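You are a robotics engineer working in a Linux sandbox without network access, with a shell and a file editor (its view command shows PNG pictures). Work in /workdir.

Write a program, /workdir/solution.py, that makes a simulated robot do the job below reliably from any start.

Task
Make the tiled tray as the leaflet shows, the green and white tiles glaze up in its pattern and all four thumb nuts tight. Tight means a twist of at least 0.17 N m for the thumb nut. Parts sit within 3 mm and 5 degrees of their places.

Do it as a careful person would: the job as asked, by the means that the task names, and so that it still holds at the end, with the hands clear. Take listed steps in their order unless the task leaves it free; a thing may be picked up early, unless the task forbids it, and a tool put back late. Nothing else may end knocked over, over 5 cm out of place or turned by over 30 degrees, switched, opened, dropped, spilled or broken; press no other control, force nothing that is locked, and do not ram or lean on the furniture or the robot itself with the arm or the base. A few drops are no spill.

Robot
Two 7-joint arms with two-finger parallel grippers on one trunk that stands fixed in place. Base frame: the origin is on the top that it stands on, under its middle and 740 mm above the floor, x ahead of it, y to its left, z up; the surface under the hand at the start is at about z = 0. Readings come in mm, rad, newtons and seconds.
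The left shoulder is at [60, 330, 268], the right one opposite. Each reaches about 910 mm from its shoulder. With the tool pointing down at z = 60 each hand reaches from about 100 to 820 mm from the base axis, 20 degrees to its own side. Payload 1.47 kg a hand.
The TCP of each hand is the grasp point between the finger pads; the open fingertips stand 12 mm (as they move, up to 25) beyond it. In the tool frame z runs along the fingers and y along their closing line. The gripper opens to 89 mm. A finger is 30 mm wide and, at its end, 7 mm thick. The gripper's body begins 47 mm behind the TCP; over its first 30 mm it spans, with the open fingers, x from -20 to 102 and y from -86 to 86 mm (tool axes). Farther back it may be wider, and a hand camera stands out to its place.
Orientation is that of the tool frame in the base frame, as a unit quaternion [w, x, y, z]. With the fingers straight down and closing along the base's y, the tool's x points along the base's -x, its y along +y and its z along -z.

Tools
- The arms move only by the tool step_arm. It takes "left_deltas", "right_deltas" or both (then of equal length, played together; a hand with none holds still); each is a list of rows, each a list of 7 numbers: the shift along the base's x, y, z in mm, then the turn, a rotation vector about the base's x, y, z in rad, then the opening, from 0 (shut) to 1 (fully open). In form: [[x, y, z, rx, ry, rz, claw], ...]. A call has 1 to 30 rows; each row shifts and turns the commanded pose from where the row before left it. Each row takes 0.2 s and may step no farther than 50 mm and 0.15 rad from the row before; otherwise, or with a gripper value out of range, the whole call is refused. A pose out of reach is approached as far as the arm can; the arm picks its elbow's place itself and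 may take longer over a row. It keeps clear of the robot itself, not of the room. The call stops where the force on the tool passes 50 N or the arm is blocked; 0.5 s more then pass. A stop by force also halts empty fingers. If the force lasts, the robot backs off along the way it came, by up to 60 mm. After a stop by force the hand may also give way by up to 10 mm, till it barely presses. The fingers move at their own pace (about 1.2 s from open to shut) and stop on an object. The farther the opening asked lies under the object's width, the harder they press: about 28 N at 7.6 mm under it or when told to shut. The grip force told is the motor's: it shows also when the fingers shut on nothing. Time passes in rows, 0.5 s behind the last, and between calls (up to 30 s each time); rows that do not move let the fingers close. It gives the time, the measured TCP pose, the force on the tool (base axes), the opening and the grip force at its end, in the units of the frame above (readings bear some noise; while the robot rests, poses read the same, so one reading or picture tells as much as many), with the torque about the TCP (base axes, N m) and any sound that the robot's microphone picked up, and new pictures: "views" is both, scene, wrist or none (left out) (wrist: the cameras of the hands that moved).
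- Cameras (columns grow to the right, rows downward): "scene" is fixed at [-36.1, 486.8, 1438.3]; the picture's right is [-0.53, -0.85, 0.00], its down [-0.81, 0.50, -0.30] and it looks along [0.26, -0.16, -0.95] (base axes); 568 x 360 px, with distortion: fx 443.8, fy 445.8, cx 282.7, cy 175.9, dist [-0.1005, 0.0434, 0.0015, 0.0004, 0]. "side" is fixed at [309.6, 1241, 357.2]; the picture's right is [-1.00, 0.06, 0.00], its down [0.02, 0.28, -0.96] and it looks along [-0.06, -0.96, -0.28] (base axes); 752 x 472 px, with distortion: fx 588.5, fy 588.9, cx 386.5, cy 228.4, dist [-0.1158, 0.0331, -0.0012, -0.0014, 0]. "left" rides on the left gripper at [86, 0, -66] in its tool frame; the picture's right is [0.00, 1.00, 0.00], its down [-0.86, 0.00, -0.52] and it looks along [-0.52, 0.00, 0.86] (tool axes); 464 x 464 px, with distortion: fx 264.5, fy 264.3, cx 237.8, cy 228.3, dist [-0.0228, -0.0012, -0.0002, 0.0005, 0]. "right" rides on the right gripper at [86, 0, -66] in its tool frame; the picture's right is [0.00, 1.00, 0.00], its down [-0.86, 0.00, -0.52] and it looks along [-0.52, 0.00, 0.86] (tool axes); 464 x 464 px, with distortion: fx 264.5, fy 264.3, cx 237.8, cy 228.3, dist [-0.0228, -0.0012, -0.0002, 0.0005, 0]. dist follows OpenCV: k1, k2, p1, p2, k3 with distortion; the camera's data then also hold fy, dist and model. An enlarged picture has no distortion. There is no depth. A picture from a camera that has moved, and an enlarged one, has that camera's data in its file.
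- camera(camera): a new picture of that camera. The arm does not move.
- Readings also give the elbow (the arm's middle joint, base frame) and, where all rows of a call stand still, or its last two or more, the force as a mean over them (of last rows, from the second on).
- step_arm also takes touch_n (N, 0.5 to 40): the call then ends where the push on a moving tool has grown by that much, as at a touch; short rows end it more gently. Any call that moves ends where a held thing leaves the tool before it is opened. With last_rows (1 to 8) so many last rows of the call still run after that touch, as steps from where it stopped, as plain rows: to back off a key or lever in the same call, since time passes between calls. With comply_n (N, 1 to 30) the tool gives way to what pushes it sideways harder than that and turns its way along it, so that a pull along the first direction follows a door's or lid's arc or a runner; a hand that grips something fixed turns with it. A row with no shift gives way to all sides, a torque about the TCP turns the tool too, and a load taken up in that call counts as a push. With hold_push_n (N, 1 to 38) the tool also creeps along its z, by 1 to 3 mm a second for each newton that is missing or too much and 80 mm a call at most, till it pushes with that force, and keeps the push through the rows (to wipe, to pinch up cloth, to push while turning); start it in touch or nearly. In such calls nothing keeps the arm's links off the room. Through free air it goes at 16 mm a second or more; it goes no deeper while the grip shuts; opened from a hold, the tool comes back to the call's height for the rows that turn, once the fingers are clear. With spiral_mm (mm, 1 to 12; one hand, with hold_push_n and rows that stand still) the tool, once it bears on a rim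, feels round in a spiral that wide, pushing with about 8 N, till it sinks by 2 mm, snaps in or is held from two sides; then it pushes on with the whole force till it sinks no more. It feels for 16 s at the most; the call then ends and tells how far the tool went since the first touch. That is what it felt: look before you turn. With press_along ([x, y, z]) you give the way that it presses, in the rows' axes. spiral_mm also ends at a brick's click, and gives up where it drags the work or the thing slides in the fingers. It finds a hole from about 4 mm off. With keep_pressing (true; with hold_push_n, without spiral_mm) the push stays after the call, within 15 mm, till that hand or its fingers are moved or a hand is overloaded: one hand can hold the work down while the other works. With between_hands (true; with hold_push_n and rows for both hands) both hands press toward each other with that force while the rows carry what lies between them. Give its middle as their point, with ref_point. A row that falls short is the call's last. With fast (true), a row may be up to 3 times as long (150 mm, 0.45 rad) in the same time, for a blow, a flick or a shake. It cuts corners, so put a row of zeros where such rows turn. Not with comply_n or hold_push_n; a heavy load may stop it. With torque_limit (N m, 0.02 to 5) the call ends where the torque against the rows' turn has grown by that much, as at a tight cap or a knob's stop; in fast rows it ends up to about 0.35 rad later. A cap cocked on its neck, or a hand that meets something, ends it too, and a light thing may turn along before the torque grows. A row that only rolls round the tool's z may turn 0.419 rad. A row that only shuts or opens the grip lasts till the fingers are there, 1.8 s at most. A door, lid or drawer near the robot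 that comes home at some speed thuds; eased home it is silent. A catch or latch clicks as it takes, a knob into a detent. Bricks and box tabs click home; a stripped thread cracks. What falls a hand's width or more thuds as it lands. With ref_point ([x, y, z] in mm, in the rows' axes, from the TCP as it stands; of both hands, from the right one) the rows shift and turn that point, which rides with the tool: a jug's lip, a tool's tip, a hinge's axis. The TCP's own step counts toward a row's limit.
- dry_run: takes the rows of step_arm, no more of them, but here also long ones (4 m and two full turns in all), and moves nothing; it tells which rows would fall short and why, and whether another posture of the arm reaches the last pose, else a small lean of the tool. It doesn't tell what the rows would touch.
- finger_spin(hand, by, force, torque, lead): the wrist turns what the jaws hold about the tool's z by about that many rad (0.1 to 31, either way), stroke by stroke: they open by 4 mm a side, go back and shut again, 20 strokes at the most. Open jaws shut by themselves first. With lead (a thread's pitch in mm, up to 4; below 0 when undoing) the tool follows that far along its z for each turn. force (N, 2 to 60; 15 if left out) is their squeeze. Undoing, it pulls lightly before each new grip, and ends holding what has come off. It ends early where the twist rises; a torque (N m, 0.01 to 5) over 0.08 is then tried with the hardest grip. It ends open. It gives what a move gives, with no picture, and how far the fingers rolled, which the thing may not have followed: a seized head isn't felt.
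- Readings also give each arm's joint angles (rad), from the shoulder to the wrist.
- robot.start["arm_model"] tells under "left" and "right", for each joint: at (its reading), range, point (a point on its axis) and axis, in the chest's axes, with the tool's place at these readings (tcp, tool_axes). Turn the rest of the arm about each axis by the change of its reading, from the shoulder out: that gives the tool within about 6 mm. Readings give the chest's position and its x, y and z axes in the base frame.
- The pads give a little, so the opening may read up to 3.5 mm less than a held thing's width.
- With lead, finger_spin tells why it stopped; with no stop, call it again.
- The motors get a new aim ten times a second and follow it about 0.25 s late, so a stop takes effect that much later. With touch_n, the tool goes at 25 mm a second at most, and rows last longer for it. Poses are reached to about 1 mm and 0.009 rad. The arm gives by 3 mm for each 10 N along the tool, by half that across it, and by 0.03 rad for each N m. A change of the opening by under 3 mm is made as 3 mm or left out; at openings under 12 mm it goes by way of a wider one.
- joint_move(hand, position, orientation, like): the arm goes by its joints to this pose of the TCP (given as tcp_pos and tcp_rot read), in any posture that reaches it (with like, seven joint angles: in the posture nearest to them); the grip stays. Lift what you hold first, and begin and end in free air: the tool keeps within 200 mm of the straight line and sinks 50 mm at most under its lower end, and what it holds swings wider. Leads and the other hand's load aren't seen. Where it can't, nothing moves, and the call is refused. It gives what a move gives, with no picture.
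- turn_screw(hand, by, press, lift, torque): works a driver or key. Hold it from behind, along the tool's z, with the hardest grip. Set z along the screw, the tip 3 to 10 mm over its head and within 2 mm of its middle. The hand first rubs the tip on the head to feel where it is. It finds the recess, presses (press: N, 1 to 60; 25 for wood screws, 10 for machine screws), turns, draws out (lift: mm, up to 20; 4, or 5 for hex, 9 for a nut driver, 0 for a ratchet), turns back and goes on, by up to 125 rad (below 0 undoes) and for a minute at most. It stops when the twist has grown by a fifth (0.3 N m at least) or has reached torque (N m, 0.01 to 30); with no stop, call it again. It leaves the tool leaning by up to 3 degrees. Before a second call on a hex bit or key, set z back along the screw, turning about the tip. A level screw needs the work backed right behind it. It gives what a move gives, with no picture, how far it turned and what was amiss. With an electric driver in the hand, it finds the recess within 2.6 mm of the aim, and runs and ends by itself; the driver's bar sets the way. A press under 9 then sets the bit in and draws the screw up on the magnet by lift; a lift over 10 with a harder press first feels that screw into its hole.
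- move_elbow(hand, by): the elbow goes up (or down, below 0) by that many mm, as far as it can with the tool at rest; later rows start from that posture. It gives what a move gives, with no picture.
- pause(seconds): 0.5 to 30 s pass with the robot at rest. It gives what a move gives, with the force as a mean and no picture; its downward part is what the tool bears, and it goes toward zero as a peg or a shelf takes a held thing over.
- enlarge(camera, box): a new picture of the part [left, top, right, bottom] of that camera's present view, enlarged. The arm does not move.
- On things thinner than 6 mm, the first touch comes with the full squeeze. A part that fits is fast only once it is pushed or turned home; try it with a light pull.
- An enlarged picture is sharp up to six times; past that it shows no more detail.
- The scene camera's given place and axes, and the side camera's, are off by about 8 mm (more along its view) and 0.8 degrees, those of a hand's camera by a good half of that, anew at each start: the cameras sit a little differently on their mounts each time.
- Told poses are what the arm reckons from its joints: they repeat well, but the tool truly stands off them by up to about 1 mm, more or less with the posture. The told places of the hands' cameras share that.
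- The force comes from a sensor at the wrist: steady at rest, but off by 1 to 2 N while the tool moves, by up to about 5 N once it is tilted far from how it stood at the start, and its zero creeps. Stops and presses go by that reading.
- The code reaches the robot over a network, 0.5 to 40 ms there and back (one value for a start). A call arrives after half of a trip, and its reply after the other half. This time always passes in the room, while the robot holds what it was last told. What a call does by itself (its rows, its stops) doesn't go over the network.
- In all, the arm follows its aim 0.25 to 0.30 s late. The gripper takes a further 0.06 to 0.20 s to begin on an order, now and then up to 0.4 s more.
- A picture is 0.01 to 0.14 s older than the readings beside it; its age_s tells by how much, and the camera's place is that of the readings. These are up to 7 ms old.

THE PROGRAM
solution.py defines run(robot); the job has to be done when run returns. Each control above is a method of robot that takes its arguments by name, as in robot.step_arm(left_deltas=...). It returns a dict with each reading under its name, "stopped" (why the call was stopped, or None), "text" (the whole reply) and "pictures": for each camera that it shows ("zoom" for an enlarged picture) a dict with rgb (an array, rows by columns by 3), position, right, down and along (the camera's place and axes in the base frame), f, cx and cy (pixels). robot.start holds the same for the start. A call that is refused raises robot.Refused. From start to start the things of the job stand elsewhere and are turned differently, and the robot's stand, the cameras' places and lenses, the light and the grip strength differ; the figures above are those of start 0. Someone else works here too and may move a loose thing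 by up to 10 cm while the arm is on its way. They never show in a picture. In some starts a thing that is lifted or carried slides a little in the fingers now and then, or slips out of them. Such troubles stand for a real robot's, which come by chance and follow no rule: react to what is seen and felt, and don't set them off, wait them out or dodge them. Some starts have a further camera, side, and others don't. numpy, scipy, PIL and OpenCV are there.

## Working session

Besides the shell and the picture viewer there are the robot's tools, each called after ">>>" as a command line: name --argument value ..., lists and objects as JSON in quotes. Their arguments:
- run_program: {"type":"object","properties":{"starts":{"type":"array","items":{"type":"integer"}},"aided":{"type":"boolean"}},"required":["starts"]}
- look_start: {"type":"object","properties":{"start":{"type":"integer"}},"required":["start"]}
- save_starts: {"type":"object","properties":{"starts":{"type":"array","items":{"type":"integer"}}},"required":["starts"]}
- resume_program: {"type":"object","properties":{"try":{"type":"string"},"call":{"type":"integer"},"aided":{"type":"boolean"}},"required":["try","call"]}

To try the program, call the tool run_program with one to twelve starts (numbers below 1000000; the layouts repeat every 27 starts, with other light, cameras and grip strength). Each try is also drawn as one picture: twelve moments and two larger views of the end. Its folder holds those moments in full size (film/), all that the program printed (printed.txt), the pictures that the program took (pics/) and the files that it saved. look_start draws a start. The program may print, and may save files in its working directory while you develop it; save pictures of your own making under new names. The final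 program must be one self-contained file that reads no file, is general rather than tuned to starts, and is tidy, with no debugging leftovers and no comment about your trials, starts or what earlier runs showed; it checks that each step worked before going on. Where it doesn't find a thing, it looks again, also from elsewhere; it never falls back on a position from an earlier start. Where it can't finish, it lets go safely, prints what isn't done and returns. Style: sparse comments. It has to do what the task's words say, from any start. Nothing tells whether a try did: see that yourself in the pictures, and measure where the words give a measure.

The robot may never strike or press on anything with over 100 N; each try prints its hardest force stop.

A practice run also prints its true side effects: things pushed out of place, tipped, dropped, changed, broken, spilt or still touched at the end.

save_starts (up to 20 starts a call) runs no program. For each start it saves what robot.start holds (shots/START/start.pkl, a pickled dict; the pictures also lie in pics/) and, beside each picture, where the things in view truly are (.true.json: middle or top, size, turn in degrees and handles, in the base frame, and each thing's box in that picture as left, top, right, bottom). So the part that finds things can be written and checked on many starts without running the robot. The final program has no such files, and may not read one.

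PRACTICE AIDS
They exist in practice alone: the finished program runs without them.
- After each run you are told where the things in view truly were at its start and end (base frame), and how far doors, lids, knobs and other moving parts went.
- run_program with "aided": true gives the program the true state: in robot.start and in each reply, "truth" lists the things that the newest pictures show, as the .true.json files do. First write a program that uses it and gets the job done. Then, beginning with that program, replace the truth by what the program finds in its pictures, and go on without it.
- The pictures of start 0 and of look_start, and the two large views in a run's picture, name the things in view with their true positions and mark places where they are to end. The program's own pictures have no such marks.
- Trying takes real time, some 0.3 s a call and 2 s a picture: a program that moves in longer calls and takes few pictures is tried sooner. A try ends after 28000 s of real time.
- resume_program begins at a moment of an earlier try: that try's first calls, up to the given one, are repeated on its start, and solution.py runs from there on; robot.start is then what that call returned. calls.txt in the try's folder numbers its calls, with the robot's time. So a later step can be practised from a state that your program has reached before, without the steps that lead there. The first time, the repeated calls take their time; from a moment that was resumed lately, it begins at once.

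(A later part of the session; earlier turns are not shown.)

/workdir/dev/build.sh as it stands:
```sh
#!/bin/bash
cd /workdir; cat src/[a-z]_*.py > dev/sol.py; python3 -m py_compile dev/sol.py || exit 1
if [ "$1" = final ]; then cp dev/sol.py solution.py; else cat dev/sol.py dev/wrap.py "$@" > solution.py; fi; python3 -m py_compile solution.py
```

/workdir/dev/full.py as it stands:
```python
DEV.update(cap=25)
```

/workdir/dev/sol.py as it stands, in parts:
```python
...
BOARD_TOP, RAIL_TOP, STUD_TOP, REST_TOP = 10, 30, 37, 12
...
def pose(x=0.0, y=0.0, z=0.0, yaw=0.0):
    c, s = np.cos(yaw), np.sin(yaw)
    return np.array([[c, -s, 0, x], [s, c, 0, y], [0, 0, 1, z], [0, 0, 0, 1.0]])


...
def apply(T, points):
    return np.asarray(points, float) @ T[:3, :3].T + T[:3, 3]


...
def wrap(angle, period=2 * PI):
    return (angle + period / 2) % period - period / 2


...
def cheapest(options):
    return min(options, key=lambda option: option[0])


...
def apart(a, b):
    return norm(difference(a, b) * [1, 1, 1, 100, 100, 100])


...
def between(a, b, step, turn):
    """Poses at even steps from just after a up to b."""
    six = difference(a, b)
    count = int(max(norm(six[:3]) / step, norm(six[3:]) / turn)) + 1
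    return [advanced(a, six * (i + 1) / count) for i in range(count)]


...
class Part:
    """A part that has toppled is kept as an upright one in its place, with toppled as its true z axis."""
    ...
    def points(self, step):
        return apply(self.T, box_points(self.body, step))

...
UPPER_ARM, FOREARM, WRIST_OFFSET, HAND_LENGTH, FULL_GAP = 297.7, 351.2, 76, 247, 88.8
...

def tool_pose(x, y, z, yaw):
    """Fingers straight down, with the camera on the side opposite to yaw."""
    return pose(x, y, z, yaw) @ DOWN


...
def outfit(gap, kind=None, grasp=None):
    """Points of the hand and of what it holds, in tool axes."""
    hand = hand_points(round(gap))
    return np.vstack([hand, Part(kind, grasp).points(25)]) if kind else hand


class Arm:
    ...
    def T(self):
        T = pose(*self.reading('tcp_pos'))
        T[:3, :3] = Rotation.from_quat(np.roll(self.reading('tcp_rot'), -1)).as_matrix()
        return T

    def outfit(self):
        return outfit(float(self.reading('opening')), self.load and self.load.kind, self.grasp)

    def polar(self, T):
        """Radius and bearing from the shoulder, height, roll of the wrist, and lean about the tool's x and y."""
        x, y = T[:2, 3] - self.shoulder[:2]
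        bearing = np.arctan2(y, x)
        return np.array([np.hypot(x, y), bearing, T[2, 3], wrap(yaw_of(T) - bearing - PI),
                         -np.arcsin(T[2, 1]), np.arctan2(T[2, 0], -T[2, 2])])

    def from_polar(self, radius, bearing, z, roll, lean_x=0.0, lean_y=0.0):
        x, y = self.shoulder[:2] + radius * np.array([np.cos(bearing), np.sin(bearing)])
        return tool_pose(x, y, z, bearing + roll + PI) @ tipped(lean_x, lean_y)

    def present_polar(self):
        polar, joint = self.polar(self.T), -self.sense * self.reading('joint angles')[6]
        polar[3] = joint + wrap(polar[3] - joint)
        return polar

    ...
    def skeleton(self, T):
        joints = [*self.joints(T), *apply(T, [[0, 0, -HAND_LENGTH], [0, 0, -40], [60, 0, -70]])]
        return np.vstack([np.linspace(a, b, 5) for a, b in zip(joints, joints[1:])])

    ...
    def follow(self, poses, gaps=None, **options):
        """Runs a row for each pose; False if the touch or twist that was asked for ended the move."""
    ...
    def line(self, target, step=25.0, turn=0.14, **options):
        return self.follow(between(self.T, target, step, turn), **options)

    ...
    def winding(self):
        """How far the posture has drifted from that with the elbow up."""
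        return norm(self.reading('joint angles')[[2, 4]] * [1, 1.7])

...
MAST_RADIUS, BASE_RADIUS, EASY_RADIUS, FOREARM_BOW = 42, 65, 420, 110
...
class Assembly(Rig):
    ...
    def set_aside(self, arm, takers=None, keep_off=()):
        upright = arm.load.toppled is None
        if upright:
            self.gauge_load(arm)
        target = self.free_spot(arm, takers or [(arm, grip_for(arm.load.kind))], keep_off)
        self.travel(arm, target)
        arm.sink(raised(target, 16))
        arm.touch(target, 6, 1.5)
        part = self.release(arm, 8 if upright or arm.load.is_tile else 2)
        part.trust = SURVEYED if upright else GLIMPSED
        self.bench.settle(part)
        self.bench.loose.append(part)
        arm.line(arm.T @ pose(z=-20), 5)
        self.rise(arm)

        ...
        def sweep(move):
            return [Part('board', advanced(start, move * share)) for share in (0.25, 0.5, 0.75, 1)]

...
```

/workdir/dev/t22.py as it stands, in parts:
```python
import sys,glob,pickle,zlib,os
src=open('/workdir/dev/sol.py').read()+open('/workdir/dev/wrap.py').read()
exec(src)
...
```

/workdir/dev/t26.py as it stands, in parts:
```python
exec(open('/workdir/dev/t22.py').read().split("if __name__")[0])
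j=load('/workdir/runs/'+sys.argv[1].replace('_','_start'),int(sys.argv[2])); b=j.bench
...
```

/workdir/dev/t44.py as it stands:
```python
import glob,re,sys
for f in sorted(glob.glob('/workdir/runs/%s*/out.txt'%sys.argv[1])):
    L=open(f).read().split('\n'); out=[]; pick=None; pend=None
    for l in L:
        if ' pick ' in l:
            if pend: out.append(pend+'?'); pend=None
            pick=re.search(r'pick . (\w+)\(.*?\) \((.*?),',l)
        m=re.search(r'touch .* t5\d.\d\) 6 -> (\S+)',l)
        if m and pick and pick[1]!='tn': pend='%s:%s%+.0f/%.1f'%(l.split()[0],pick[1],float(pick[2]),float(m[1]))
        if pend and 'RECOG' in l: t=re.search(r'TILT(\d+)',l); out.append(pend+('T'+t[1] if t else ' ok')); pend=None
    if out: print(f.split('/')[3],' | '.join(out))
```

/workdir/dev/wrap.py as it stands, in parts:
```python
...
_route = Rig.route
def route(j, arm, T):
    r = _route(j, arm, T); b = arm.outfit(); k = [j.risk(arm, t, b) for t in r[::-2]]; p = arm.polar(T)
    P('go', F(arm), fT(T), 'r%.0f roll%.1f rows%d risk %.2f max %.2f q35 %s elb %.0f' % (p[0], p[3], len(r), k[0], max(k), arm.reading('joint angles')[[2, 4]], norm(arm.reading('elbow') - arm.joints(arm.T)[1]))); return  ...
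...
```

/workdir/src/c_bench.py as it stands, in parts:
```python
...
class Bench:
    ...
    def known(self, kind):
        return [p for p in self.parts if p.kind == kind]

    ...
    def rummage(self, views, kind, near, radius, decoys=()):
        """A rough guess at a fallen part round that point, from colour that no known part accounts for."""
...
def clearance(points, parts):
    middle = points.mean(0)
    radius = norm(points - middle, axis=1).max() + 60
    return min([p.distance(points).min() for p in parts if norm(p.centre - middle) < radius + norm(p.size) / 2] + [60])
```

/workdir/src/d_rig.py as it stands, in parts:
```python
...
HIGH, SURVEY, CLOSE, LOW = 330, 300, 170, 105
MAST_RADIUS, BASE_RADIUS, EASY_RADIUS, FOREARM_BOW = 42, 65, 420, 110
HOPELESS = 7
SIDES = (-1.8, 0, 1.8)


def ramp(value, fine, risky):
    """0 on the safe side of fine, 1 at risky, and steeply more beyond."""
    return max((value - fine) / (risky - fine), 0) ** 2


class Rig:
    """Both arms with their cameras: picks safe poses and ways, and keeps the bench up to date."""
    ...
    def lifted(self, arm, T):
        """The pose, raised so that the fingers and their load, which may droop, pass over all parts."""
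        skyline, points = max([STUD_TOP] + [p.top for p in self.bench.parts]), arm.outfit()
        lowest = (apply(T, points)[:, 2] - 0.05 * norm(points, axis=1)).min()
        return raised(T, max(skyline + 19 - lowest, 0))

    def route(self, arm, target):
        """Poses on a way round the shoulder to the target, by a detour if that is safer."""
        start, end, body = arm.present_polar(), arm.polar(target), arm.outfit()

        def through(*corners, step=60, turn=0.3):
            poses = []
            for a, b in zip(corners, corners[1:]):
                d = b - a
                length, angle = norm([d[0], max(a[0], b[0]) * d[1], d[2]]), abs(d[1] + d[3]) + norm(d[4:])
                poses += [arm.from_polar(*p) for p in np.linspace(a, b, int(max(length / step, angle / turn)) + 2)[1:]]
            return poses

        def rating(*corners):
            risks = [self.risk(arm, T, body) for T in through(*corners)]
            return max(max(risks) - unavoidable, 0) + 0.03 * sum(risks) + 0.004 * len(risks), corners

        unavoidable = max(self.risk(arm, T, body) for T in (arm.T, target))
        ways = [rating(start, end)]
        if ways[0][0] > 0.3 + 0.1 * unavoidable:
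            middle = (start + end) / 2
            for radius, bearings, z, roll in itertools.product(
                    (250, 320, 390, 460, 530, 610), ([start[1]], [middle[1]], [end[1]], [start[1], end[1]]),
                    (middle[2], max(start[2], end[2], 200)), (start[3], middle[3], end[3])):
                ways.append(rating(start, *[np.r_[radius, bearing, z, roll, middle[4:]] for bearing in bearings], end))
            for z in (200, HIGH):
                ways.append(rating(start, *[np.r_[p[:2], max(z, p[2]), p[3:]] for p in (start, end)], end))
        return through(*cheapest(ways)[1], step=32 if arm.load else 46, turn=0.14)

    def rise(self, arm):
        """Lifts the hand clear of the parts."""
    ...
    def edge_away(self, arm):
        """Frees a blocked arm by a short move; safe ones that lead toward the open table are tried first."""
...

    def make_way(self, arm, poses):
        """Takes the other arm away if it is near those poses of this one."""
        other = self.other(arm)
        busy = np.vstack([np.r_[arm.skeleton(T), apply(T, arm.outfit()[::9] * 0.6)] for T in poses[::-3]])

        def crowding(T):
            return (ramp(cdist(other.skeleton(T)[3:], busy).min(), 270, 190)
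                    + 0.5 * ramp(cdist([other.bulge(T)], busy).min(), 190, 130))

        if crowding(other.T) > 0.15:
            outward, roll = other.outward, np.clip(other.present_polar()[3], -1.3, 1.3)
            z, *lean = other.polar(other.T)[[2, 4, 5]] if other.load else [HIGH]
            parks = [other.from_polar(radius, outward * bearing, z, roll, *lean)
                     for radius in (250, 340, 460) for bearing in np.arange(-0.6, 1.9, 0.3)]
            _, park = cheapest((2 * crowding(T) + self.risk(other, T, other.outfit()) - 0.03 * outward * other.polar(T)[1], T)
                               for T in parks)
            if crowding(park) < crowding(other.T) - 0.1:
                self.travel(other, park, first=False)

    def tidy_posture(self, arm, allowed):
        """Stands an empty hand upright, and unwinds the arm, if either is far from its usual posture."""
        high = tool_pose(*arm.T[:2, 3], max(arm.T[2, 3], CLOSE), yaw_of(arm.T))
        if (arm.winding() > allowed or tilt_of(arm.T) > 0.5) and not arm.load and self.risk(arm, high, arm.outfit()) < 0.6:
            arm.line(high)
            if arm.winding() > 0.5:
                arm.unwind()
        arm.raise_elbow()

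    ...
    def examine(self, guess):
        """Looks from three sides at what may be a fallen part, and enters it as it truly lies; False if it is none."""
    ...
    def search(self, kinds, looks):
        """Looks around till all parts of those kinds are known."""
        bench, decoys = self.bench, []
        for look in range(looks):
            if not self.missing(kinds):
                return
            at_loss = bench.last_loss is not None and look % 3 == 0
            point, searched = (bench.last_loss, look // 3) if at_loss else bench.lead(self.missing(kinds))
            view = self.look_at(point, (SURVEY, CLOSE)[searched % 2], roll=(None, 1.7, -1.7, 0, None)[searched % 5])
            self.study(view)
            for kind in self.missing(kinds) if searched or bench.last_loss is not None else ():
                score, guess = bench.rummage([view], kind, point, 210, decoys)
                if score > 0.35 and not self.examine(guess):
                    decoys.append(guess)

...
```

```bash
cd /workdir; cat > /tmp/e.py <<'E'
import sys; sys.path.insert(0,'/workdir/dev'); from ed import Ed
Ed('e').r("        arm.line(arm.T @ pose(z=-20), 5)\n","        arm.line(pose(*-18 * arm.T[:2, 2]) @ arm.T, 1.5)  # a heeled hand's upper finger rolls the part upright\n").w()
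Ed('b').d('bulge','''    def sweep(self, poses):
        """Points of the arm, the hand and its load at all those poses."""
        return np.vstack([np.r_[self.skeleton(T), apply(T, self.outfit()[::9] * 0.6)] for T in poses])

    def crowding(self, T, points):
        """How near the arm, or the shoulder's housing that stands out to its inner side, comes to the points."""
        housing = apply(pose(*self.shoulder, self.polar(T)[1]), [[0, -70 * self.outward, 0]])
        return (ramp(cdist(self.skeleton(T)[3:], points).min(), 270, 190)
                + 0.5 * ramp(cdist(housing, points).min(), 190, 130))
''').r('''def tool_pose(''','''def ramp(value, fine, risky):
    """0 on the safe side of fine, 1 at risky, and steeply more beyond."""
    return max((value - fine) / (risky - fine), 0) ** 2


def tool_pose(''').w()
e=Ed('d').d('ramp')
e.r('''    def route(self, arm, target):
        """Poses on a way round the shoulder to the target, by a detour if that is safer."""
        start, end, body = arm.present_polar(), arm.polar(target), arm.outfit()
''','''    def route(self, arm, target, first):
        """Poses on a way round the shoulder to the target, by a detour if that is safer."""
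        start, end, body = arm.present_polar(), arm.polar(target), arm.outfit()
        occupied = self.other(arm).sweep([self.other(arm).T])

        def risk(T):
            return self.risk(arm, T, body) + (0 if first else 2 * arm.crowding(T, occupied))
''').r("risks = [self.risk(arm, T, body) for T in through(*corners)]","risks = [risk(T) for T in through(*corners)]"
).r("unavoidable = max(self.risk(arm, T, body) for T in (arm.T, target))","unavoidable = max(risk(arm.T), risk(target))")
e.d('make_way','''    def make_way(self, arm, poses):
        """Parks the other arm aside, or up high, if it is near those poses of this one."""
        other, needed, occupied = self.other(arm), arm.sweep(poses[::-3]), arm.sweep([arm.T])
        start, crowding = other.present_polar(), other.crowding(other.T, needed)
        if crowding < 0.15:
            return
        stands = [(radius, start[2] if other.load else HIGH) for radius in (250, 340, 460)]
        options = []
        for (radius, z), bearing in itertools.product(stands + [ALOFT] * (not other.load), np.arange(-0.6, 1.9, 0.3)):
            park = np.r_[radius, other.outward * bearing, z, start[3].clip(-1.3, 1.3), start[4:] * bool(other.load)]
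            way = [other.from_polar(*polar) for polar in np.linspace(start, park, 6)]
            passing = [other.crowding(T, occupied) for T in way]
            trouble = 2 * (other.crowding(way[-1], needed) + max(passing) - passing[0]) + 0.001 * z - 0.03 * bearing
            options.append((trouble + self.risk(other, way[-1], other.outfit()), way[-1]))
        _, park = cheapest(options)
        if other.crowding(park, needed) < crowding - 0.1:
            self.travel(other, park, first=False)
''')
e.r('''            arm.line(high)
            if arm.winding() > 0.5:
''','''            self.traverse(arm, between(arm.T, high, 25, 0.14))
            if arm.winding() > 0.5:
''')
e.d('travel','''    def traverse(self, arm, poses, gap=None):
        """Follows the poses through free air, and backs out if the arm is blocked."""
        start = arm.T
        try:
            arm.follow(poses, [arm.gap if gap is None else gap] * len(poses))
        except Blocked:
            reached = np.argmin([apart(T, arm.T) for T in poses])
            arm.line(poses[reached - 4] if reached >= 4 else start)
            if not reached:
                self.edge_away(arm)
            raise

    def travel(self, arm, target, gap=None, first=True):
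        """Goes to the target, or over it if it is low; the arm that comes first has the right of way."""
        self.rise(arm)
        self.tidy_posture(arm, 1.2)
        poses = self.route(arm, self.lifted(arm, target), first)
        if first:
            self.make_way(arm, poses)
        self.aim = arm, target
        self.traverse(arm, poses, gap)
        if target[2, 3] >= CLOSE:
            self.tidy_posture(arm, 0.5)
''')
e.r("HOPELESS = 7\n","ALOFT = 250, 580\nHOPELESS = 7\n")
e.r('''                score, guess = bench.rummage([view], kind, point, 210, decoys)
''','''                over_its_like = at_loss and not look and clearance(point[None] * [1, 1, 0], bench.known(kind)) < 35
                if over_its_like and self.examine(Part(kind, pose(*point[:2], BOARD_TOP))):
                    continue
                score, guess = bench.rummage([view], kind, point, 210, decoys)
''').w()
Ed('/workdir/dev/wrap.py').r("def route(j, arm, T):\n    r = _route(j, arm, T)","def route(j, arm, T, first):\n    r = _route(j, arm, T, first)").w()
E
python3 /tmp/e.py; sed -n 1,16p src/d_rig.py; grep -n "def tidy_posture" -A10 src/d_rig.py; cat dev/quick.py
```

```text
# ---------------------------------------------------------------- moving about and looking

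HIGH, SURVEY, CLOSE, LOW = 330, 300, 170, 105
MAST_RADIUS, BASE_RADIUS, EASY_RADIUS, FOREARM_BOW = 42, 65, 420, 110
ALOFT = 250, 580
HOPELESS = 7
SIDES = (-1.8, 0, 1.8)


class Rig:
    """Both arms with their cameras: picks safe poses and ways, and keeps the bench up to date."""

    def __init__(self, robot):
        self.robot, self.bench = robot, Bench()
133:    def tidy_posture(self, arm, allowed):
134-        """Stands an empty hand upright, and unwinds the arm, if either is far from its usual posture."""
135-        high = tool_pose(*arm.T[:2, 3], max(arm.T[2, 3], CLOSE), yaw_of(arm.T))
136-        if (arm.winding() > allowed or tilt_of(arm.T) > 0.5) and not arm.load and self.risk(arm, high, arm.outfit()) < 0.6:
137-            self.traverse(arm, between(arm.T, high, 25, 0.14))
138-            if arm.winding() > 0.5:
139-                arm.unwind()
140-        arm.raise_elbow()
141-
142-    def traverse(self, arm, poses, gap=None):
143-        """Follows the poses through free air, and backs out if the arm is blocked."""
DEV.update(skip_tighten=True, but=(10,), cap=6)
```

```bash
cd /workdir; cat > /tmp/e.py <<'E'
import sys; sys.path.insert(0,'/workdir/dev'); from ed import Ed
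Ed('d').r("            self.traverse(arm, between(arm.T, high, 25, 0.14))\n","            self.aim = arm, high\n            self.traverse(arm, between(arm.T, high, 25, 0.14))\n").w()
E
python3 /tmp/e.py; dev/build.sh dev/full.py; cd dev; (STEPS=3 timeout 500 python3 fake.py 9 & STEPS=3 timeout 500 python3 fake.py 5 4; wait) 2>&1 | cut -c1-300; cd ..; grep -h "580.0\|330.0|" runs/f_start9/out.txt runs/f_start5/out.txt | cut -c1-110 | head -20; dev/build.sh dev/inject.py; rm -rf keep/src_035; cp -r src keep/src_035
```

```text
9 sim 187 real 13 cpu 13 placed 3 tight 0 
5 sim 233 real 27 cpu 27 placed 3 tight 0 51:part slipped out of fingers
   5    2   go L (520.0,329.9,330.0|105.5) r460 roll-1.3 rows14 risk 0.07 max 0.09 q35 [0. 0.] elb 0
  20   22   go R (520.0,-330.1,330.0|-112.3) r460 roll1.2 rows7 risk 0.14 max 0.14 q35 [0. 0.] elb 0
  25   29   go R (298.8,-404.0,580.0|-129.5) r250 roll1.2 rows9 risk 5.74 max 5.74 q35 [0. 0.] elb 0
  33   42  go L (298.8,403.8,580.0|127.8) r250 roll-1.2 rows21 risk 1.43 max 1.43 q35 [0. 0.] elb 0
  38   54  go R (310.0,-330.1,580.0|105.5) r250 roll-1.3 rows15 risk 1.72 max 1.72 q35 [0. 0.] elb 0
  41   61  go L (499.5,194.0,330.0|-122.7) r460 roll1.3 rows10 risk 0.05 max 0.05 q35 [0. 0.] elb 0
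  46   69    go L (520.0,329.9,330.0|-166.1) r460 roll0.2 rows9 risk 0.06 max 0.06 q35 [0. 0.] elb 0
  12    9   go R (499.6,-194.1,330.0|-88.3) r460 roll1.3 rows11 risk 0.19 max 0.19 q35 [0. 0.] elb 0
  20   17   go L (-44.4,778.0,330.0|-60.4) r460 roll0.3 rows18 risk 0.01 max 0.08 q35 [0. 0.] elb 0
  30   38   go L (266.4,188.8,580.0|162.1) r250 roll0.3 rows23 risk 0.06 max 0.07 q35 [0. 0.] elb 0
  34   47  go R (298.9,-256.1,580.0|-144.9) r250 roll0.3 rows20 risk 0.42 max 2.52 q35 [0. 0.] elb 0
  55   84   go R (298.9,-256.1,580.0|-149.8) r250 roll0.2 rows10 risk 0.42 max 0.42 q35 [0. 0.] elb 0
  86  136     go L (-44.4,778.0,330.0|-38.3) r460 roll0.7 rows17 risk 0.01 max 0.07 q35 [0. 0.] elb 0
 102  161    go R (499.6,-194.1,330.0|-148.8) r460 roll0.2 rows10 risk 0.18 max 0.18 q35 [0. 0.] elb 0
```

```bash
cd /workdir; cat > /tmp/e.py <<'E'
import sys; sys.path.insert(0,'/workdir/dev'); from ed import Ed
e=Ed('d').d('make_way','''    def parks(self, arm):
        """Where the arm could wait, aside or aloft: how much each place is disliked, and its polar pose."""
        start, body = arm.present_polar(), arm.outfit()
        stands = [(radius, start[2] if arm.load else HIGH) for radius in (250, 340, 460)] + [ALOFT] * (not arm.load)
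        for (radius, z), bearing, roll in itertools.product(stands, np.arange(-0.6, 1.9, 0.3), (-1.3, 0, 1.3)):
            park = np.r_[radius, arm.outward * bearing, z, roll, start[4:] * bool(arm.load)]
            risk = self.risk(arm, arm.from_polar(*park), body)
            yield risk + risk ** 2 + 0.001 * z - 0.03 * bearing + 0.05 * abs(roll - start[3]), park

    def make_way(self, arm, poses):
        """Parks the other arm if it is near those poses of this one, without taking it past this one."""
        other, needed, occupied = self.other(arm), arm.sweep(poses[::-3]), arm.sweep([arm.T])
        crowding = other.crowding(other.T, needed)
        if crowding < 0.15:
            return
        options = [(np.inf, None)]
        for dislike, park in sorted(self.parks(other), key=lambda option: option[0]):
            if dislike < cheapest(options)[0]:
                way = [other.from_polar(*polar) for polar in np.linspace(other.present_polar(), park, 6)]
                passing = [other.crowding(T, occupied) for T in way]
                options.append((dislike + 2 * (other.crowding(way[-1], needed) + max(passing) - passing[0]), way[-1]))
        _, park = cheapest(options)
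        if other.crowding(park, needed) < crowding - 0.1:
            self.travel(other, park, first=False)
''')
e.r("""['scene']))
""","""['scene']))
        for arm in self.arms:
            parks = [(dislike, arm.from_polar(*park)) for dislike, park in self.parks(arm)]
            _, refuge = cheapest((dislike - 0.004 * norm(T[:3, 3] - [EASY_RADIUS, 0, 0]), T) for dislike, T in parks)
            self.other(arm).taboo = arm.skeleton(refuge)[10:]
""").r("""                risk = self.risk(arm, T, outfit(FULL_GAP))
""","""                risk = self.risk(arm, T, outfit(FULL_GAP)) + arm.crowding(T, arm.taboo)
""").w()
Ed('b').r("""        self.load, self.grasp, self.taken_at = None, None, None
""","""        self.load, self.grasp, self.taken_at = None, None, None
        self.taboo = None  # points of the other hand when that is as far out of the way as it can get
""").w()
E
python3 /tmp/e.py; dev/build.sh dev/full.py; cd dev; (STEPS=3 timeout 500 python3 fake.py 9 & STEPS=3 timeout 500 python3 fake.py 5 4; wait) 2>&1 | cut -c1-300; cd ..; grep -h "580.0\|330.0|" runs/f_start9/out.txt runs/f_start5/out.txt | cut -c1-90 | head -20; dev/build.sh dev/inject.py; rm -rf keep/src_035; cp -r src keep/src_035
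```

```text
9 sim 168 real 13 cpu 13 placed 3 tight 0 
5 sim 277 real 33 cpu 33 placed 3 tight 0 52:part slipped out of fingers
   5    2   go L (520.0,329.9,330.0|105.5) r460 roll-1.3 rows14 risk 0.07 max 0.09 q35 [0.
  20   22   go R (520.0,-330.1,330.0|-105.5) r460 roll1.3 rows7 risk 0.14 max 0.14 q35 [0.
  23   28   go R (310.0,-330.1,580.0|180.0) r250 roll0.0 rows10 risk 0.41 max 0.45 q35 [0.
  40   55  go R (520.0,-330.1,330.0|-105.5) r460 roll1.3 rows27 risk 0.14 max 0.30 q35 [0.
  12    9   go R (439.8,-70.3,330.0|-71.1) r460 roll1.3 rows9 risk 0.14 max 0.14 q35 [0. 0
  20   17   go L (-44.4,778.0,330.0|-76.9) r460 roll0.0 rows18 risk 0.01 max 0.08 q35 [0. 
  27   27   go L (266.4,471.2,580.0|-145.6) r250 roll0.0 rows14 risk 0.07 max 0.07 q35 [0.
  30   32   go L (310.1,330.0,580.0|180.0) r250 roll0.0 rows5 risk 0.07 max 0.07 q35 [0. 0
  42   54    go R (266.4,-188.8,580.0|-145.6) r250 roll0.0 rows8 risk 0.41 max 0.43 q35 [0
  58   78  go R (499.6,-194.1,330.0|-162.8) r460 roll0.0 rows4 risk 0.18 max 0.18 q35 [0. 
  61   81  go L (-44.4,778.0,330.0|-151.4) r460 roll-1.3 rows24 risk 0.02 max 0.07 q35 [0.
  66   95  go R (266.4,-188.8,580.0|-71.1) r250 roll1.3 rows10 risk 0.42 max 0.57 q35 [0. 
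  69   99  go L (-44.4,778.0,330.0|-151.4) r460 roll-1.3 rows30 risk 0.02 max 0.09 q35 [0.
  72  110   go R (298.9,-256.1,580.0|122.7) r250 roll-1.3 rows8 risk 0.44 max 0.47 q35 [0.
 103  161     go L (-44.4,778.0,330.0|-76.9) r460 roll0.0 rows24 risk 0.01 max 0.04 q35 [0
 119  188    go R (520.1,-330.0,330.0|-105.5) r460 roll1.3 rows13 risk 0.54 max 0.54 q35 [
 142  224    go R (266.4,-188.8,580.0|-71.1) r250 roll1.3 rows10 risk 0.42 max 0.43 q35 [0
 149  241    go R (310.1,-330.0,580.0|-105.5) r250 roll1.3 rows5 risk 0.72 max 0.72 q35 [0
```

>>> run_program --starts '[171,140,137,142,164,165,169,172]' --aided true

```text
start 171: the program ran to its end; ended at 3767 s after 2064 calls; force stops 0; side effects: none; picture: runs/035_start171/film.png
truly, at the start (base frame, mm): tray board middle [458.0, -159.0, 19.0], turned -1.0 degrees; long rail middle [743.0, -115.0, 10.0], turned -1.0 degrees; short rail middle [684.0, -244.0, 10.0], turned -146.0 degrees; long rail middle [778.0, -55.0, 10.0], turned 169.0 degrees; short rail middle [845.0, 33.0, 10.0], turned -172.0 degrees; white tile middle [284.0, 61.0, 17.0], turned 112.0 degrees; white tile middle [54.0, -153.0, 17.0], turned 108.0 degrees; green tile middle [210.0, -103.0, 17.0], turned 108.0 degrees; green tile middle [132.0, -128.0, 17.0], turned 108.0 degrees; green tile middle [360.0, 92.0, 17.0], turned 112.0 degrees; green tile middle [208.0, 29.0, 17.0], turned 112.0 degrees; thumb nut middle [582.0, 5.0, 8.0], turned 33.0 degrees; thumb nut middle [478.0, 29.0, 8.0], turned -30.0 degrees; thumb nut middle [822.0, 186.0, 8.0], turned -11.0 degrees; thumb nut middle [746.0, 158.0, 8.0], turned 131.0 degrees; leaflet middle [421.0, 314.0, 133.0], turned -12.0 degrees
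truly, at the end (base frame, mm): tray board middle [460.0, -160.0, 19.0], turned -2.0 degrees; long rail middle [462.0, -75.0, 20.0], turned 179.0 degrees; short rail middle [349.0, -158.0, 20.0], turned 89.0 degrees; long rail middle [458.0, -247.0, 20.0], turned -2.0 degrees; short rail middle [571.0, -164.0, 20.0], turned 89.0 degrees; white tile middle [434.0, -184.0, 15.0], turned 89.0 degrees; white tile middle [486.0, -135.0, 15.0], turned 89.0 degrees; green tile middle [509.0, -212.0, 15.0], turned -2.0 degrees; green tile middle [382.0, -183.0, 15.0], turned 89.0 degrees; green tile middle [537.0, -137.0, 15.0], turned 88.0 degrees; green tile middle [409.0, -107.0, 15.0], turned 179.0 degrees; thumb nut middle [346.0, -243.0, 43.0], turned -67.0 degrees; thumb nut middle [351.0, -71.0, 43.0], turned -175.0 degrees; thumb nut middle [568.0, -249.0, 43.0], turned -54.0 degrees; thumb nut middle [573.0, -77.0, 43.0], turned 35.0 degrees; tile rest middle [284.0, 59.0, 6.0], turned 22.0 degrees
sim 3767 real 3388 cpu 285 placed 14 tight 4 65:X | 133:X | 197:X | 220:left hand did not get to its aim | 234:fingers missed white tile | 278:fingers found no room beside white tile | 338:X | 401:X | 463:X | 538:X | 581:X | 665:X | 723:X | 803:left hand did not get to its aim | 962:short rail could not be taken in a way that suits its place |

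start 140: the program ran to its end; ended at 2214 s after 1176 calls; force stops 0; side effects: none; picture: runs/035_start140/film.png
truly, at the start (base frame, mm): tray board middle [253.0, 343.0, 19.0], turned 10.0 degrees; long rail middle [85.0, 187.0, 10.0], turned -178.0 degrees; short rail middle [192.0, -101.0, 10.0], turned 78.0 degrees; long rail middle [437.0, -157.0, 10.0], turned -100.0 degrees; short rail middle [99.0, 39.0, 10.0], turned 93.0 degrees; white tile middle [339.0, 619.0, 17.0], turned -12.0 degrees; white tile middle [33.0, 666.0, 17.0], turned 27.0 degrees; green tile middle [108.0, 520.0, 17.0], turned 27.0 degrees; green tile middle [70.0, 593.0, 17.0], turned 27.0 degrees; green tile middle [321.0, 539.0, 17.0], turned -12.0 degrees; green tile middle [356.0, 699.0, 17.0], turned -12.0 degrees; thumb nut middle [396.0, 121.0, 8.0], turned 111.0 degrees; thumb nut middle [364.0, -122.0, 8.0], turned 116.0 degrees; thumb nut middle [221.0, 121.0, 8.0], turned -148.0 degrees; thumb nut middle [282.0, 41.0, 8.0], turned -162.0 degrees; leaflet middle [563.0, 243.0, 133.0], turned -88.0 degrees
truly, at the end (base frame, mm): tray board middle [345.0, 111.0, 19.0], turned -79.0 degrees; long rail middle [259.0, 95.0, 20.0], turned -79.0 degrees; short rail middle [323.0, 220.0, 20.0], turned 11.0 degrees; long rail middle [429.0, 128.0, 20.0], turned 101.0 degrees; short rail middle [365.0, 1.0, 20.0], turned 11.0 degrees; white tile middle [374.0, 91.0, 15.0], turned 11.0 degrees; white tile middle [314.0, 131.0, 15.0], turned -169.0 degrees; green tile middle [306.0, 181.0, 15.0], turned -169.0 degrees; green tile middle [385.0, 41.0, 15.0], turned -169.0 degrees; green tile middle [304.0, 51.0, 15.0], turned -79.0 degrees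; green tile middle [385.0, 171.0, 15.0], turned 101.0 degrees; thumb nut middle [450.0, 18.0, 43.0], turned 19.0 degrees; thumb nut middle [408.0, 236.0, 43.0], turned 26.0 degrees; thumb nut middle [239.0, 204.0, 43.0], turned -153.0 degrees; thumb nut middle [281.0, -14.0, 43.0], turned -59.0 degrees; leaflet middle [567.0, 242.0, 133.0], turned -89.0 degrees
sim 2214 real 2211 cpu 348 placed 14 tight 4 64:X | 134:X | 167:long rail is no longer where it was | 217:X | 275:X | 311:fingers found no room beside white tile | 367:X | 462:X | 539:X | 586:X | 687:short rail is no longer where it was | 773:X | 888:X | 989:X | 1069:X | 1133:X

start 137: the program ran to its end; ended at 2647 s after 1506 calls; force stops 0; side effects: none; picture: runs/035_start137/film.png
truly, at the start (base frame, mm): tray board middle [334.0, 306.0, 19.0], turned -139.0 degrees; long rail middle [246.0, -1.0, 10.0], turned -72.0 degrees; short rail middle [338.0, -6.0, 10.0], turned -89.0 degrees; long rail middle [71.0, 136.0, 10.0], turned -91.0 degrees; short rail middle [392.0, 9.0, 10.0], turned -91.0 degrees; white tile middle [408.0, 599.0, 17.0], turned 9.0 degrees; white tile middle [162.0, 682.0, 17.0], turned 37.0 degrees; green tile middle [260.0, 551.0, 17.0], turned 37.0 degrees; green tile middle [211.0, 616.0, 17.0], turned 37.0 degrees; green tile middle [421.0, 518.0, 17.0], turned 9.0 degrees; green tile middle [394.0, 680.0, 17.0], turned 9.0 degrees; thumb nut middle [417.0, -118.0, 8.0], turned 60.0 degrees; thumb nut middle [486.0, 83.0, 8.0], turned 53.0 degrees; thumb nut middle [531.0, 103.0, 8.0], turned 113.0 degrees; thumb nut middle [627.0, 82.0, 8.0], turned -94.0 degrees; tile rest middle [211.0, 616.0, 6.0], turned -53.0 degrees
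truly, at the end (base frame, mm): tray board middle [335.0, 245.0, 19.0], turned -116.0 degrees; long rail middle [258.0, 284.0, 20.0], turned 64.0 degrees; short rail middle [286.0, 146.0, 20.0], turned -26.0 degrees; long rail middle [412.0, 208.0, 20.0], turned 64.0 degrees; short rail middle [384.0, 345.0, 20.0], turned 154.0 degrees; white tile middle [323.0, 278.0, 15.0], turned 153.0 degrees; white tile middle [346.0, 211.0, 15.0], turned -27.0 degrees; green tile middle [268.0, 222.0, 15.0], turned -116.0 degrees; green tile middle [325.0, 166.0, 15.0], turned 153.0 degrees; green tile middle [346.0, 325.0, 15.0], turned -27.0 degrees; green tile middle [404.0, 269.0, 15.0], turned -117.0 degrees; thumb nut middle [307.0, 383.0, 43.0], turned -68.0 degrees; thumb nut middle [209.0, 184.0, 43.0], turned -127.0 degrees; thumb nut middle [363.0, 108.0, 43.0], turned 77.0 degrees; thumb nut middle [461.0, 306.0, 43.0], turned 50.0 degrees; leaflet middle [645.0, 365.0, 133.0], turned -91.0 degrees
sim 2647 real 2425 cpu 201 placed 14 tight 4 81:X | 149:long rail is no longer where it was | 211:X | 257:X | 328:X | 409:X | 444:X | 504:X | 600:X | 680:X | 845:short rail could not be taken in a way that suits its place | 1002:short rail could not be taken in a way that suits its place | 1141:X | 1203:X | 1260:X | 1393:X

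start 142: the program ran to its end; ended at 2648 s after 1498 calls; force stops 0; side effects: none; picture: runs/035_start142/film.png
truly, at the start (base frame, mm): tray board middle [314.0, 264.0, 19.0], turned -180.0 degrees; long rail middle [233.0, -62.0, 10.0], turned -86.0 degrees; short rail middle [367.0, -251.0, 10.0], turned 97.0 degrees; long rail middle [444.0, 56.0, 10.0], turned -4.0 degrees; short rail middle [532.0, -97.0, 10.0], turned -1.0 degrees; white tile middle [449.0, 517.0, 17.0], turned -9.0 degrees; white tile middle [253.0, 594.0, 17.0], turned -14.0 degrees; green tile middle [214.0, 435.0, 17.0], turned -14.0 degrees; green tile middle [233.0, 514.0, 17.0], turned -14.0 degrees; green tile middle [436.0, 436.0, 17.0], turned -9.0 degrees; green tile middle [463.0, 598.0, 17.0], turned -9.0 degrees; thumb nut middle [467.0, -15.0, 8.0], turned 9.0 degrees; thumb nut middle [116.0, 2.0, 8.0], turned 102.0 degrees; thumb nut middle [221.0, 134.0, 8.0], turned 127.0 degrees; thumb nut middle [316.0, 109.0, 8.0], turned 70.0 degrees; tile rest middle [449.0, 517.0, 6.0], turned -99.0 degrees
truly, at the end (base frame, mm): tray board middle [372.0, 172.0, 19.0], turned 158.0 degrees; long rail middle [340.0, 92.0, 20.0], turned -22.0 degrees; short rail middle [475.0, 131.0, 20.0], turned 69.0 degrees; long rail middle [403.0, 252.0, 20.0], turned -22.0 degrees; short rail middle [269.0, 213.0, 20.0], turned -112.0 degrees; white tile middle [339.0, 158.0, 15.0], turned 68.0 degrees; white tile middle [405.0, 186.0, 15.0], turned -112.0 degrees; green tile middle [453.0, 168.0, 15.0], turned 68.0 degrees; green tile middle [292.0, 177.0, 15.0], turned 68.0 degrees; green tile middle [344.0, 238.0, 15.0], turned -22.0 degrees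; green tile middle [402.0, 106.0, 15.0], turned -22.0 degrees; thumb nut middle [237.0, 133.0, 43.0], turned -173.0 degrees; thumb nut middle [443.0, 51.0, 43.0], turned 24.0 degrees; thumb nut middle [300.0, 292.0, 43.0], turned 44.0 degrees; thumb nut middle [507.0, 211.0, 43.0], turned -63.0 degrees; leaflet middle [681.0, 164.0, 133.0], turned -91.0 degrees
sim 2648 real 2410 cpu 226 placed 14 tight 4 69:X | 126:fingers missed long rail | 191:X | 258:X | 356:X | 429:X | 514:X | 631:X | 690:X | 752:X | 806:X | 965:short rail could not be taken in a way that suits its place | 1009:part slipped out of fingers | 1123:part slipped out of fingers | 1259:X | 1321:X | 1371:X | 1436:X

start 164: the program ran to its end; ended at 1856 s after 1048 calls; force stops 0; side effects: none; picture: runs/035_start164/film.png
truly, at the start (base frame, mm): tray board middle [334.0, 306.0, 19.0], turned -139.0 degrees; long rail middle [246.0, -1.0, 10.0], turned -72.0 degrees; short rail middle [338.0, -6.0, 10.0], turned -89.0 degrees; long rail middle [71.0, 136.0, 10.0], turned -91.0 degrees; short rail middle [392.0, 9.0, 10.0], turned -91.0 degrees; white tile middle [408.0, 599.0, 17.0], turned 9.0 degrees; white tile middle [162.0, 682.0, 17.0], turned 37.0 degrees; green tile middle [260.0, 551.0, 17.0], turned 37.0 degrees; green tile middle [211.0, 616.0, 17.0], turned 37.0 degrees; green tile middle [421.0, 518.0, 17.0], turned 9.0 degrees; green tile middle [395.0, 680.0, 17.0], turned 9.0 degrees; thumb nut middle [417.0, -118.0, 8.0], turned 60.0 degrees; thumb nut middle [486.0, 83.0, 8.0], turned 53.0 degrees; thumb nut middle [531.0, 103.0, 8.0], turned 113.0 degrees; thumb nut middle [627.0, 81.0, 8.0], turned -94.0 degrees; tile rest middle [408.0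, 599.0, 6.0], turned -81.0 degrees
truly, at the end (base frame, mm): tray board middle [305.0, 185.0, 19.0], turned -116.0 degrees; long rail middle [228.0, 222.0, 20.0], turned -116.0 degrees; short rail middle [353.0, 285.0, 20.0], turned 154.0 degrees; long rail middle [382.0, 147.0, 20.0], turned 64.0 degrees; short rail middle [257.0, 84.0, 20.0], turned 154.0 degrees; white tile middle [316.0, 151.0, 15.0], turned -26.0 degrees; white tile middle [292.0, 219.0, 15.0], turned 154.0 degrees; green tile middle [295.0, 104.0, 15.0], turned -26.0 degrees; green tile middle [315.0, 264.0, 15.0], turned 154.0 degrees; green tile middle [237.0, 160.0, 15.0], turned -116.0 degrees; green tile middle [373.0, 208.0, 15.0], turned 64.0 degrees; thumb nut middle [335.0, 48.0, 43.0], turned -82.0 degrees; thumb nut middle [430.0, 248.0, 43.0], turned 80.0 degrees; thumb nut middle [275.0, 322.0, 43.0], turned 171.0 degrees; thumb nut middle [179.0, 122.0, 43.0], turned -82.0 degrees; leaflet middle [645.0, 364.0, 133.0], turned -91.0 degrees
sim 1856 real 1750 cpu 169 placed 14 tight 4 62:X | 127:long rail is no longer where it was | 173:X | 222:X | 286:X | 351:X | 459:X | 522:X | 587:X | 665:X | 755:X | 816:X | 877:X | 954:X

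start 165: the program ran to its end; ended at 2565 s after 1445 calls; force stops 0; side effects: none; picture: runs/035_start165/film.png
truly, at the start (base frame, mm): tray board middle [363.0, 329.0, 19.0], turned -174.0 degrees; long rail middle [89.0, 123.0, 10.0], turned -84.0 degrees; short rail middle [197.0, 67.0, 10.0], turned -94.0 degrees; long rail middle [249.0, 12.0, 10.0], turned -95.0 degrees; short rail middle [356.0, 78.0, 10.0], turned -87.0 degrees; white tile middle [455.0, 616.0, 17.0], turned 5.0 degrees; white tile middle [161.0, 586.0, 17.0], turned -13.0 degrees; green tile middle [123.0, 427.0, 17.0], turned -13.0 degrees; green tile middle [142.0, 506.0, 17.0], turned -13.0 degrees; green tile middle [463.0, 534.0, 17.0], turned 5.0 degrees; green tile middle [448.0, 698.0, 17.0], turned 5.0 degrees; thumb nut middle [146.0, 234.0, 8.0], turned 89.0 degrees; thumb nut middle [424.0, 139.0, 8.0], turned 166.0 degrees; thumb nut middle [557.0, -43.0, 8.0], turned 38.0 degrees; thumb nut middle [448.0, 7.0, 8.0], turned -76.0 degrees; tile rest middle [142.0, 506.0, 6.0], turned -103.0 degrees
truly, at the end (base frame, mm): tray board middle [369.0, 300.0, 19.0], turned 96.0 degrees; long rail middle [283.0, 292.0, 20.0], turned 96.0 degrees; short rail middle [358.0, 410.0, 20.0], turned 5.0 degrees; long rail middle [455.0, 308.0, 20.0], turned 96.0 degrees; short rail middle [379.0, 188.0, 20.0], turned -174.0 degrees; white tile middle [397.0, 276.0, 15.0], turned 6.0 degrees; white tile middle [341.0, 322.0, 15.0], turned 6.0 degrees; green tile middle [403.0, 226.0, 15.0], turned -174.0 degrees; green tile middle [337.0, 373.0, 15.0], turned 6.0 degrees; green tile middle [416.0, 356.0, 15.0], turned -85.0 degrees; green tile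 middle [324.0, 244.0, 15.0], turned 96.0 degrees; thumb nut middle [444.0, 419.0, 43.0], turned 174.0 degrees; thumb nut middle [295.0, 181.0, 43.0], turned -37.0 degrees; thumb nut middle [466.0, 198.0, 43.0], turned -7.0 degrees; thumb nut middle [273.0, 401.0, 43.0], turned -159.0 degrees; leaflet middle [623.0, 277.0, 133.0], turned -91.0 degrees
sim 2565 real 2397 cpu 233 placed 14 tight 4 82:X | 163:fingers missed long rail | 208:left hand did not get to its aim | 278:X | 313:X | 379:X | 485:X | 589:X | 658:X | 741:X | 799:X | 960:short rail could not be taken in a way that suits its place | 1136:X | 1206:X | 1286:X | 1366:right hand did not get to its aim

start 169: the program ran to its end; ended at 1626 s after 935 calls; force stops 0; side effects: none; picture: runs/035_start169/film.png
truly, at the start (base frame, mm): tray board middle [314.0, 264.0, 19.0], turned -180.0 degrees; long rail middle [233.0, -62.0, 10.0], turned -86.0 degrees; short rail middle [367.0, -251.0, 10.0], turned 97.0 degrees; long rail middle [444.0, 56.0, 10.0], turned -4.0 degrees; short rail middle [532.0, -97.0, 10.0], turned -1.0 degrees; white tile middle [449.0, 517.0, 17.0], turned -9.0 degrees; white tile middle [253.0, 594.0, 17.0], turned -14.0 degrees; green tile middle [214.0, 435.0, 17.0], turned -14.0 degrees; green tile middle [233.0, 514.0, 17.0], turned -14.0 degrees; green tile middle [436.0, 436.0, 17.0], turned -9.0 degrees; green tile middle [463.0, 598.0, 17.0], turned -9.0 degrees; thumb nut middle [467.0, -15.0, 8.0], turned 9.0 degrees; thumb nut middle [116.0, 2.0, 8.0], turned 102.0 degrees; thumb nut middle [221.0, 134.0, 8.0], turned 127.0 degrees; thumb nut middle [316.0, 109.0, 8.0], turned 70.0 degrees; tile rest middle [449.0, 517.0, 6.0],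 turned -99.0 degrees
truly, at the end (base frame, mm): tray board middle [313.0, 82.0, 19.0], turned -179.0 degrees; long rail middle [314.0, -4.0, 20.0], turned -179.0 degrees; short rail middle [201.0, 80.0, 20.0], turned 91.0 degrees; long rail middle [311.0, 169.0, 20.0], turned -179.0 degrees; short rail middle [424.0, 84.0, 20.0], turned -89.0 degrees; white tile middle [338.0, 108.0, 15.0], turned 91.0 degrees; white tile middle [287.0, 58.0, 15.0], turned -89.0 degrees; green tile middle [237.0, 55.0, 15.0], turned 91.0 degrees; green tile middle [365.0, 32.0, 15.0], turned 0.0 degrees; green tile middle [261.0, 133.0, 15.0], turned 1.0 degrees; green tile middle [389.0, 108.0, 15.0], turned -89.0 degrees; thumb nut middle [425.0, -2.0, 43.0], turned 160.0 degrees; thumb nut middle [200.0, 166.0, 43.0], turned -12.0 degrees; thumb nut middle [203.0, -6.0, 44.0], turned 163.0 degrees; thumb nut middle [422.0, 170.0, 44.0], turned 132.0 degrees; leaflet middle [681.0, 164.0, 133.0], turned -91.0 degrees
sim 1626 real 1513 cpu 149 placed 14 tight 4 66:X | 133:long rail is no longer where it was | 182:X | 226:X | 284:X | 386:X | 462:X | 531:X | 606:X | 658:X | 711:X | 742:X | 772:X | 838:X

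start 172: the program ran to its end; ended at 2443 s after 1369 calls; force stops 0; side effects: none; picture: runs/035_start172/film.png
truly, at the start (base frame, mm): tray board middle [275.0, 250.0, 19.0], turned -90.0 degrees; long rail middle [197.0, -60.0, 10.0], turned -89.0 degrees; short rail middle [449.0, -66.0, 10.0], turned 116.0 degrees; long rail middle [277.0, -100.0, 10.0], turned -97.0 degrees; short rail middle [78.0, 20.0, 10.0], turned 95.0 degrees; white tile middle [376.0, 537.0, 17.0], turned 21.0 degrees; white tile middle [166.0, 602.0, 17.0], turned -13.0 degrees; green tile middle [130.0, 442.0, 17.0], turned -13.0 degrees; green tile middle [148.0, 522.0, 17.0], turned -13.0 degrees; green tile middle [406.0, 461.0, 17.0], turned 21.0 degrees; green tile middle [346.0, 613.0, 17.0], turned 21.0 degrees; thumb nut middle [123.0, 257.0, 8.0], turned 96.0 degrees; thumb nut middle [412.0, 217.0, 8.0], turned -8.0 degrees; thumb nut middle [427.0, 147.0, 8.0], turned -9.0 degrees; thumb nut middle [372.0, 88.0, 8.0], turned -84.0 degrees; tile rest middle [376.0, 537.0, 6.0], turned -69.0 degrees
truly, at the end (base frame, mm): tray board middle [309.0, 158.0, 19.0], turned -112.0 degrees; long rail middle [230.0, 191.0, 20.0], turned 68.0 degrees; short rail middle [351.0, 261.0, 20.0], turned 158.0 degrees; long rail middle [389.0, 125.0, 20.0], turned 68.0 degrees; short rail middle [267.0, 54.0, 20.0], turned 158.0 degrees; white tile middle [323.0, 124.0, 15.0], turned -22.0 degrees; white tile middle [296.0, 191.0, 15.0], turned 158.0 degrees; green tile middle [315.0, 237.0, 15.0], turned 158.0 degrees; green tile middle [304.0, 77.0, 15.0], turned -23.0 degrees; green tile middle [376.0, 186.0, 15.0], turned 67.0 degrees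; green tile middle [243.0, 129.0, 15.0], turned 68.0 degrees; thumb nut middle [187.0, 87.0, 43.0], turned 85.0 degrees; thumb nut middle [430.0, 228.0, 43.0], turned -81.0 degrees; thumb nut middle [346.0, 22.0, 43.0], turned 128.0 degrees; thumb nut middle [271.0, 293.0, 43.0], turned 147.0 degrees; leaflet middle [583.0, 331.0, 133.0], turned -87.0 degrees
sim 2443 real 2337 cpu 247 placed 14 tight 4 70:X | 139:part slipped out of fingers | 237:X | 282:X | 330:X | 385:part slipped out of fingers | 462:X | 532:X | 572:part slipped out of fingers | 672:X | 827:X | 915:X | 941:part slipped out of fingers | 975:thumb nut is no longer where it was | 1005:part slipped out of fingers | 1134:X | 1194:X
```

```bash
cd /workdir; python3 dev/t44.py 035 | cut -c1-330; grep "KEY" runs/035_*/out.txt | sed 's/out of reach, approached as far as the arm can//; s/runs.035_start//; s/.out.txt//' | cut -c1-150 | head -12
```

```text
035_start137 707:sr+0/0.8T90 | 729:sr+0/0.1T90 | 752:sr+0/0.9T90 | 773:sr+0/0.9T90 | 794:sr+0/1.0T90 | 818:sr-31/-0.0T90 | 842:sr+0/-0.1T90 | 871:sr+0/0.4T90 | 893:sr+0/0.7T90 | 914:sr+0/0.4T90 | 935:sr+0/0.4T90 | 957:sr+0/0.8T90 | 978:sr+0/0.7T90 | 999:sr+0/0.3T90 | 1029:sr+0/-0.1T90 | 1051:sr+0/0.3T90 | 1073:sr+0/0.7T90 | 1094
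035_start140 808:sr-31/0.3T90 | 833:sr-31/0.5 ok
035_start142 214:lr+0/0.6 ok | 834:sr+0/0.1T90 | 856:sr+0/-0.2T90 | 877:sr+0/-0.1T90 | 898:sr+0/0.8T90 | 919:sr+0/-0.1T90 | 941:sr+31/-0.2T90 | 962:sr+0/-0.2T90 | 990:sr+0/0.4 ok | 1036:sr+0/0.2T90 | 1058:sr+0/0.2T90 | 1079:sr+0/0.1T90 | 1101:sr+0/-0.1T90 | 1154:sr+0/0.3T90 | 1175:sr+0/-0.1T90 | 1197:sr+0/0.4 ok
035_start164 92:lr+0/0.7 ok | 615:sr+0/-0.1 ok | 690:sr+0/0.2T90 | 711:sr+0/0.1 ok
035_start165 123:lr+0/-0.1T90 | 145:lr+0/0.3 ok | 825:sr+0/0.5T90 | 850:sr-31/0.1T90 | 872:sr+0/0.2T90 | 893:sr+0/-0.1T90 | 914:sr+0/-0.2T90 | 935:sr+0/-0.1T90 | 957:sr+0/0.5T90 | 982:sr+0/0.3T90 | 1003:sr+0/0.2T90 | 1025:sr+0/0.7T90 | 1045:sr+0/0.5T90 | 1071:sr-31/0.2 ok
035_start169 99:lr-40/0.9 ok
035_start171 753:sr+31/-0.1T90 | 777:sr+0/0.3T90 | 798:sr+0/-0.1T90 | 831:sr+0/-0.1T90 | 853:sr-31/0.2T90 | 875:sr+0/0.9T90 | 896:sr+0/0.5T90 | 917:sr+0/0.7T90 | 938:sr+0/0.4T90 | 959:sr+31/0.3T90 | 985:sr+31/0.2T90 | 1006:sr+0/0.3T90 | 1027:sr+0/0.5T90 | 1048:sr+0/0.6T90 | 1069:sr+62/0.2T90 | 1091:sr+0/0.3T90 | 1114:sr-31/8.9T9
035_start172 95:lr+0/-0.3T90 | 195:lr+0/0.7 ok | 700:sr+0/0.1T90 | 725:sr+0/0.1T90 | 747:sr+0/0.1T90 | 768:sr+0/0.6 ok | 851:sr+0/0.1 ok
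165: 208  378      KEY left hand  row 1 (row 1: the arm would meet the robot's body; short by 3.0 mm and 0.0 rad)
165:1364 2413     KEY right hand  row 4 (row 4: the arm would meet the other arm; short by 0.0 mm and 0.07 rad)
171: 835 1422    KEY right hand  row 1
171:1626 2986    KEY right hand  row 1
```

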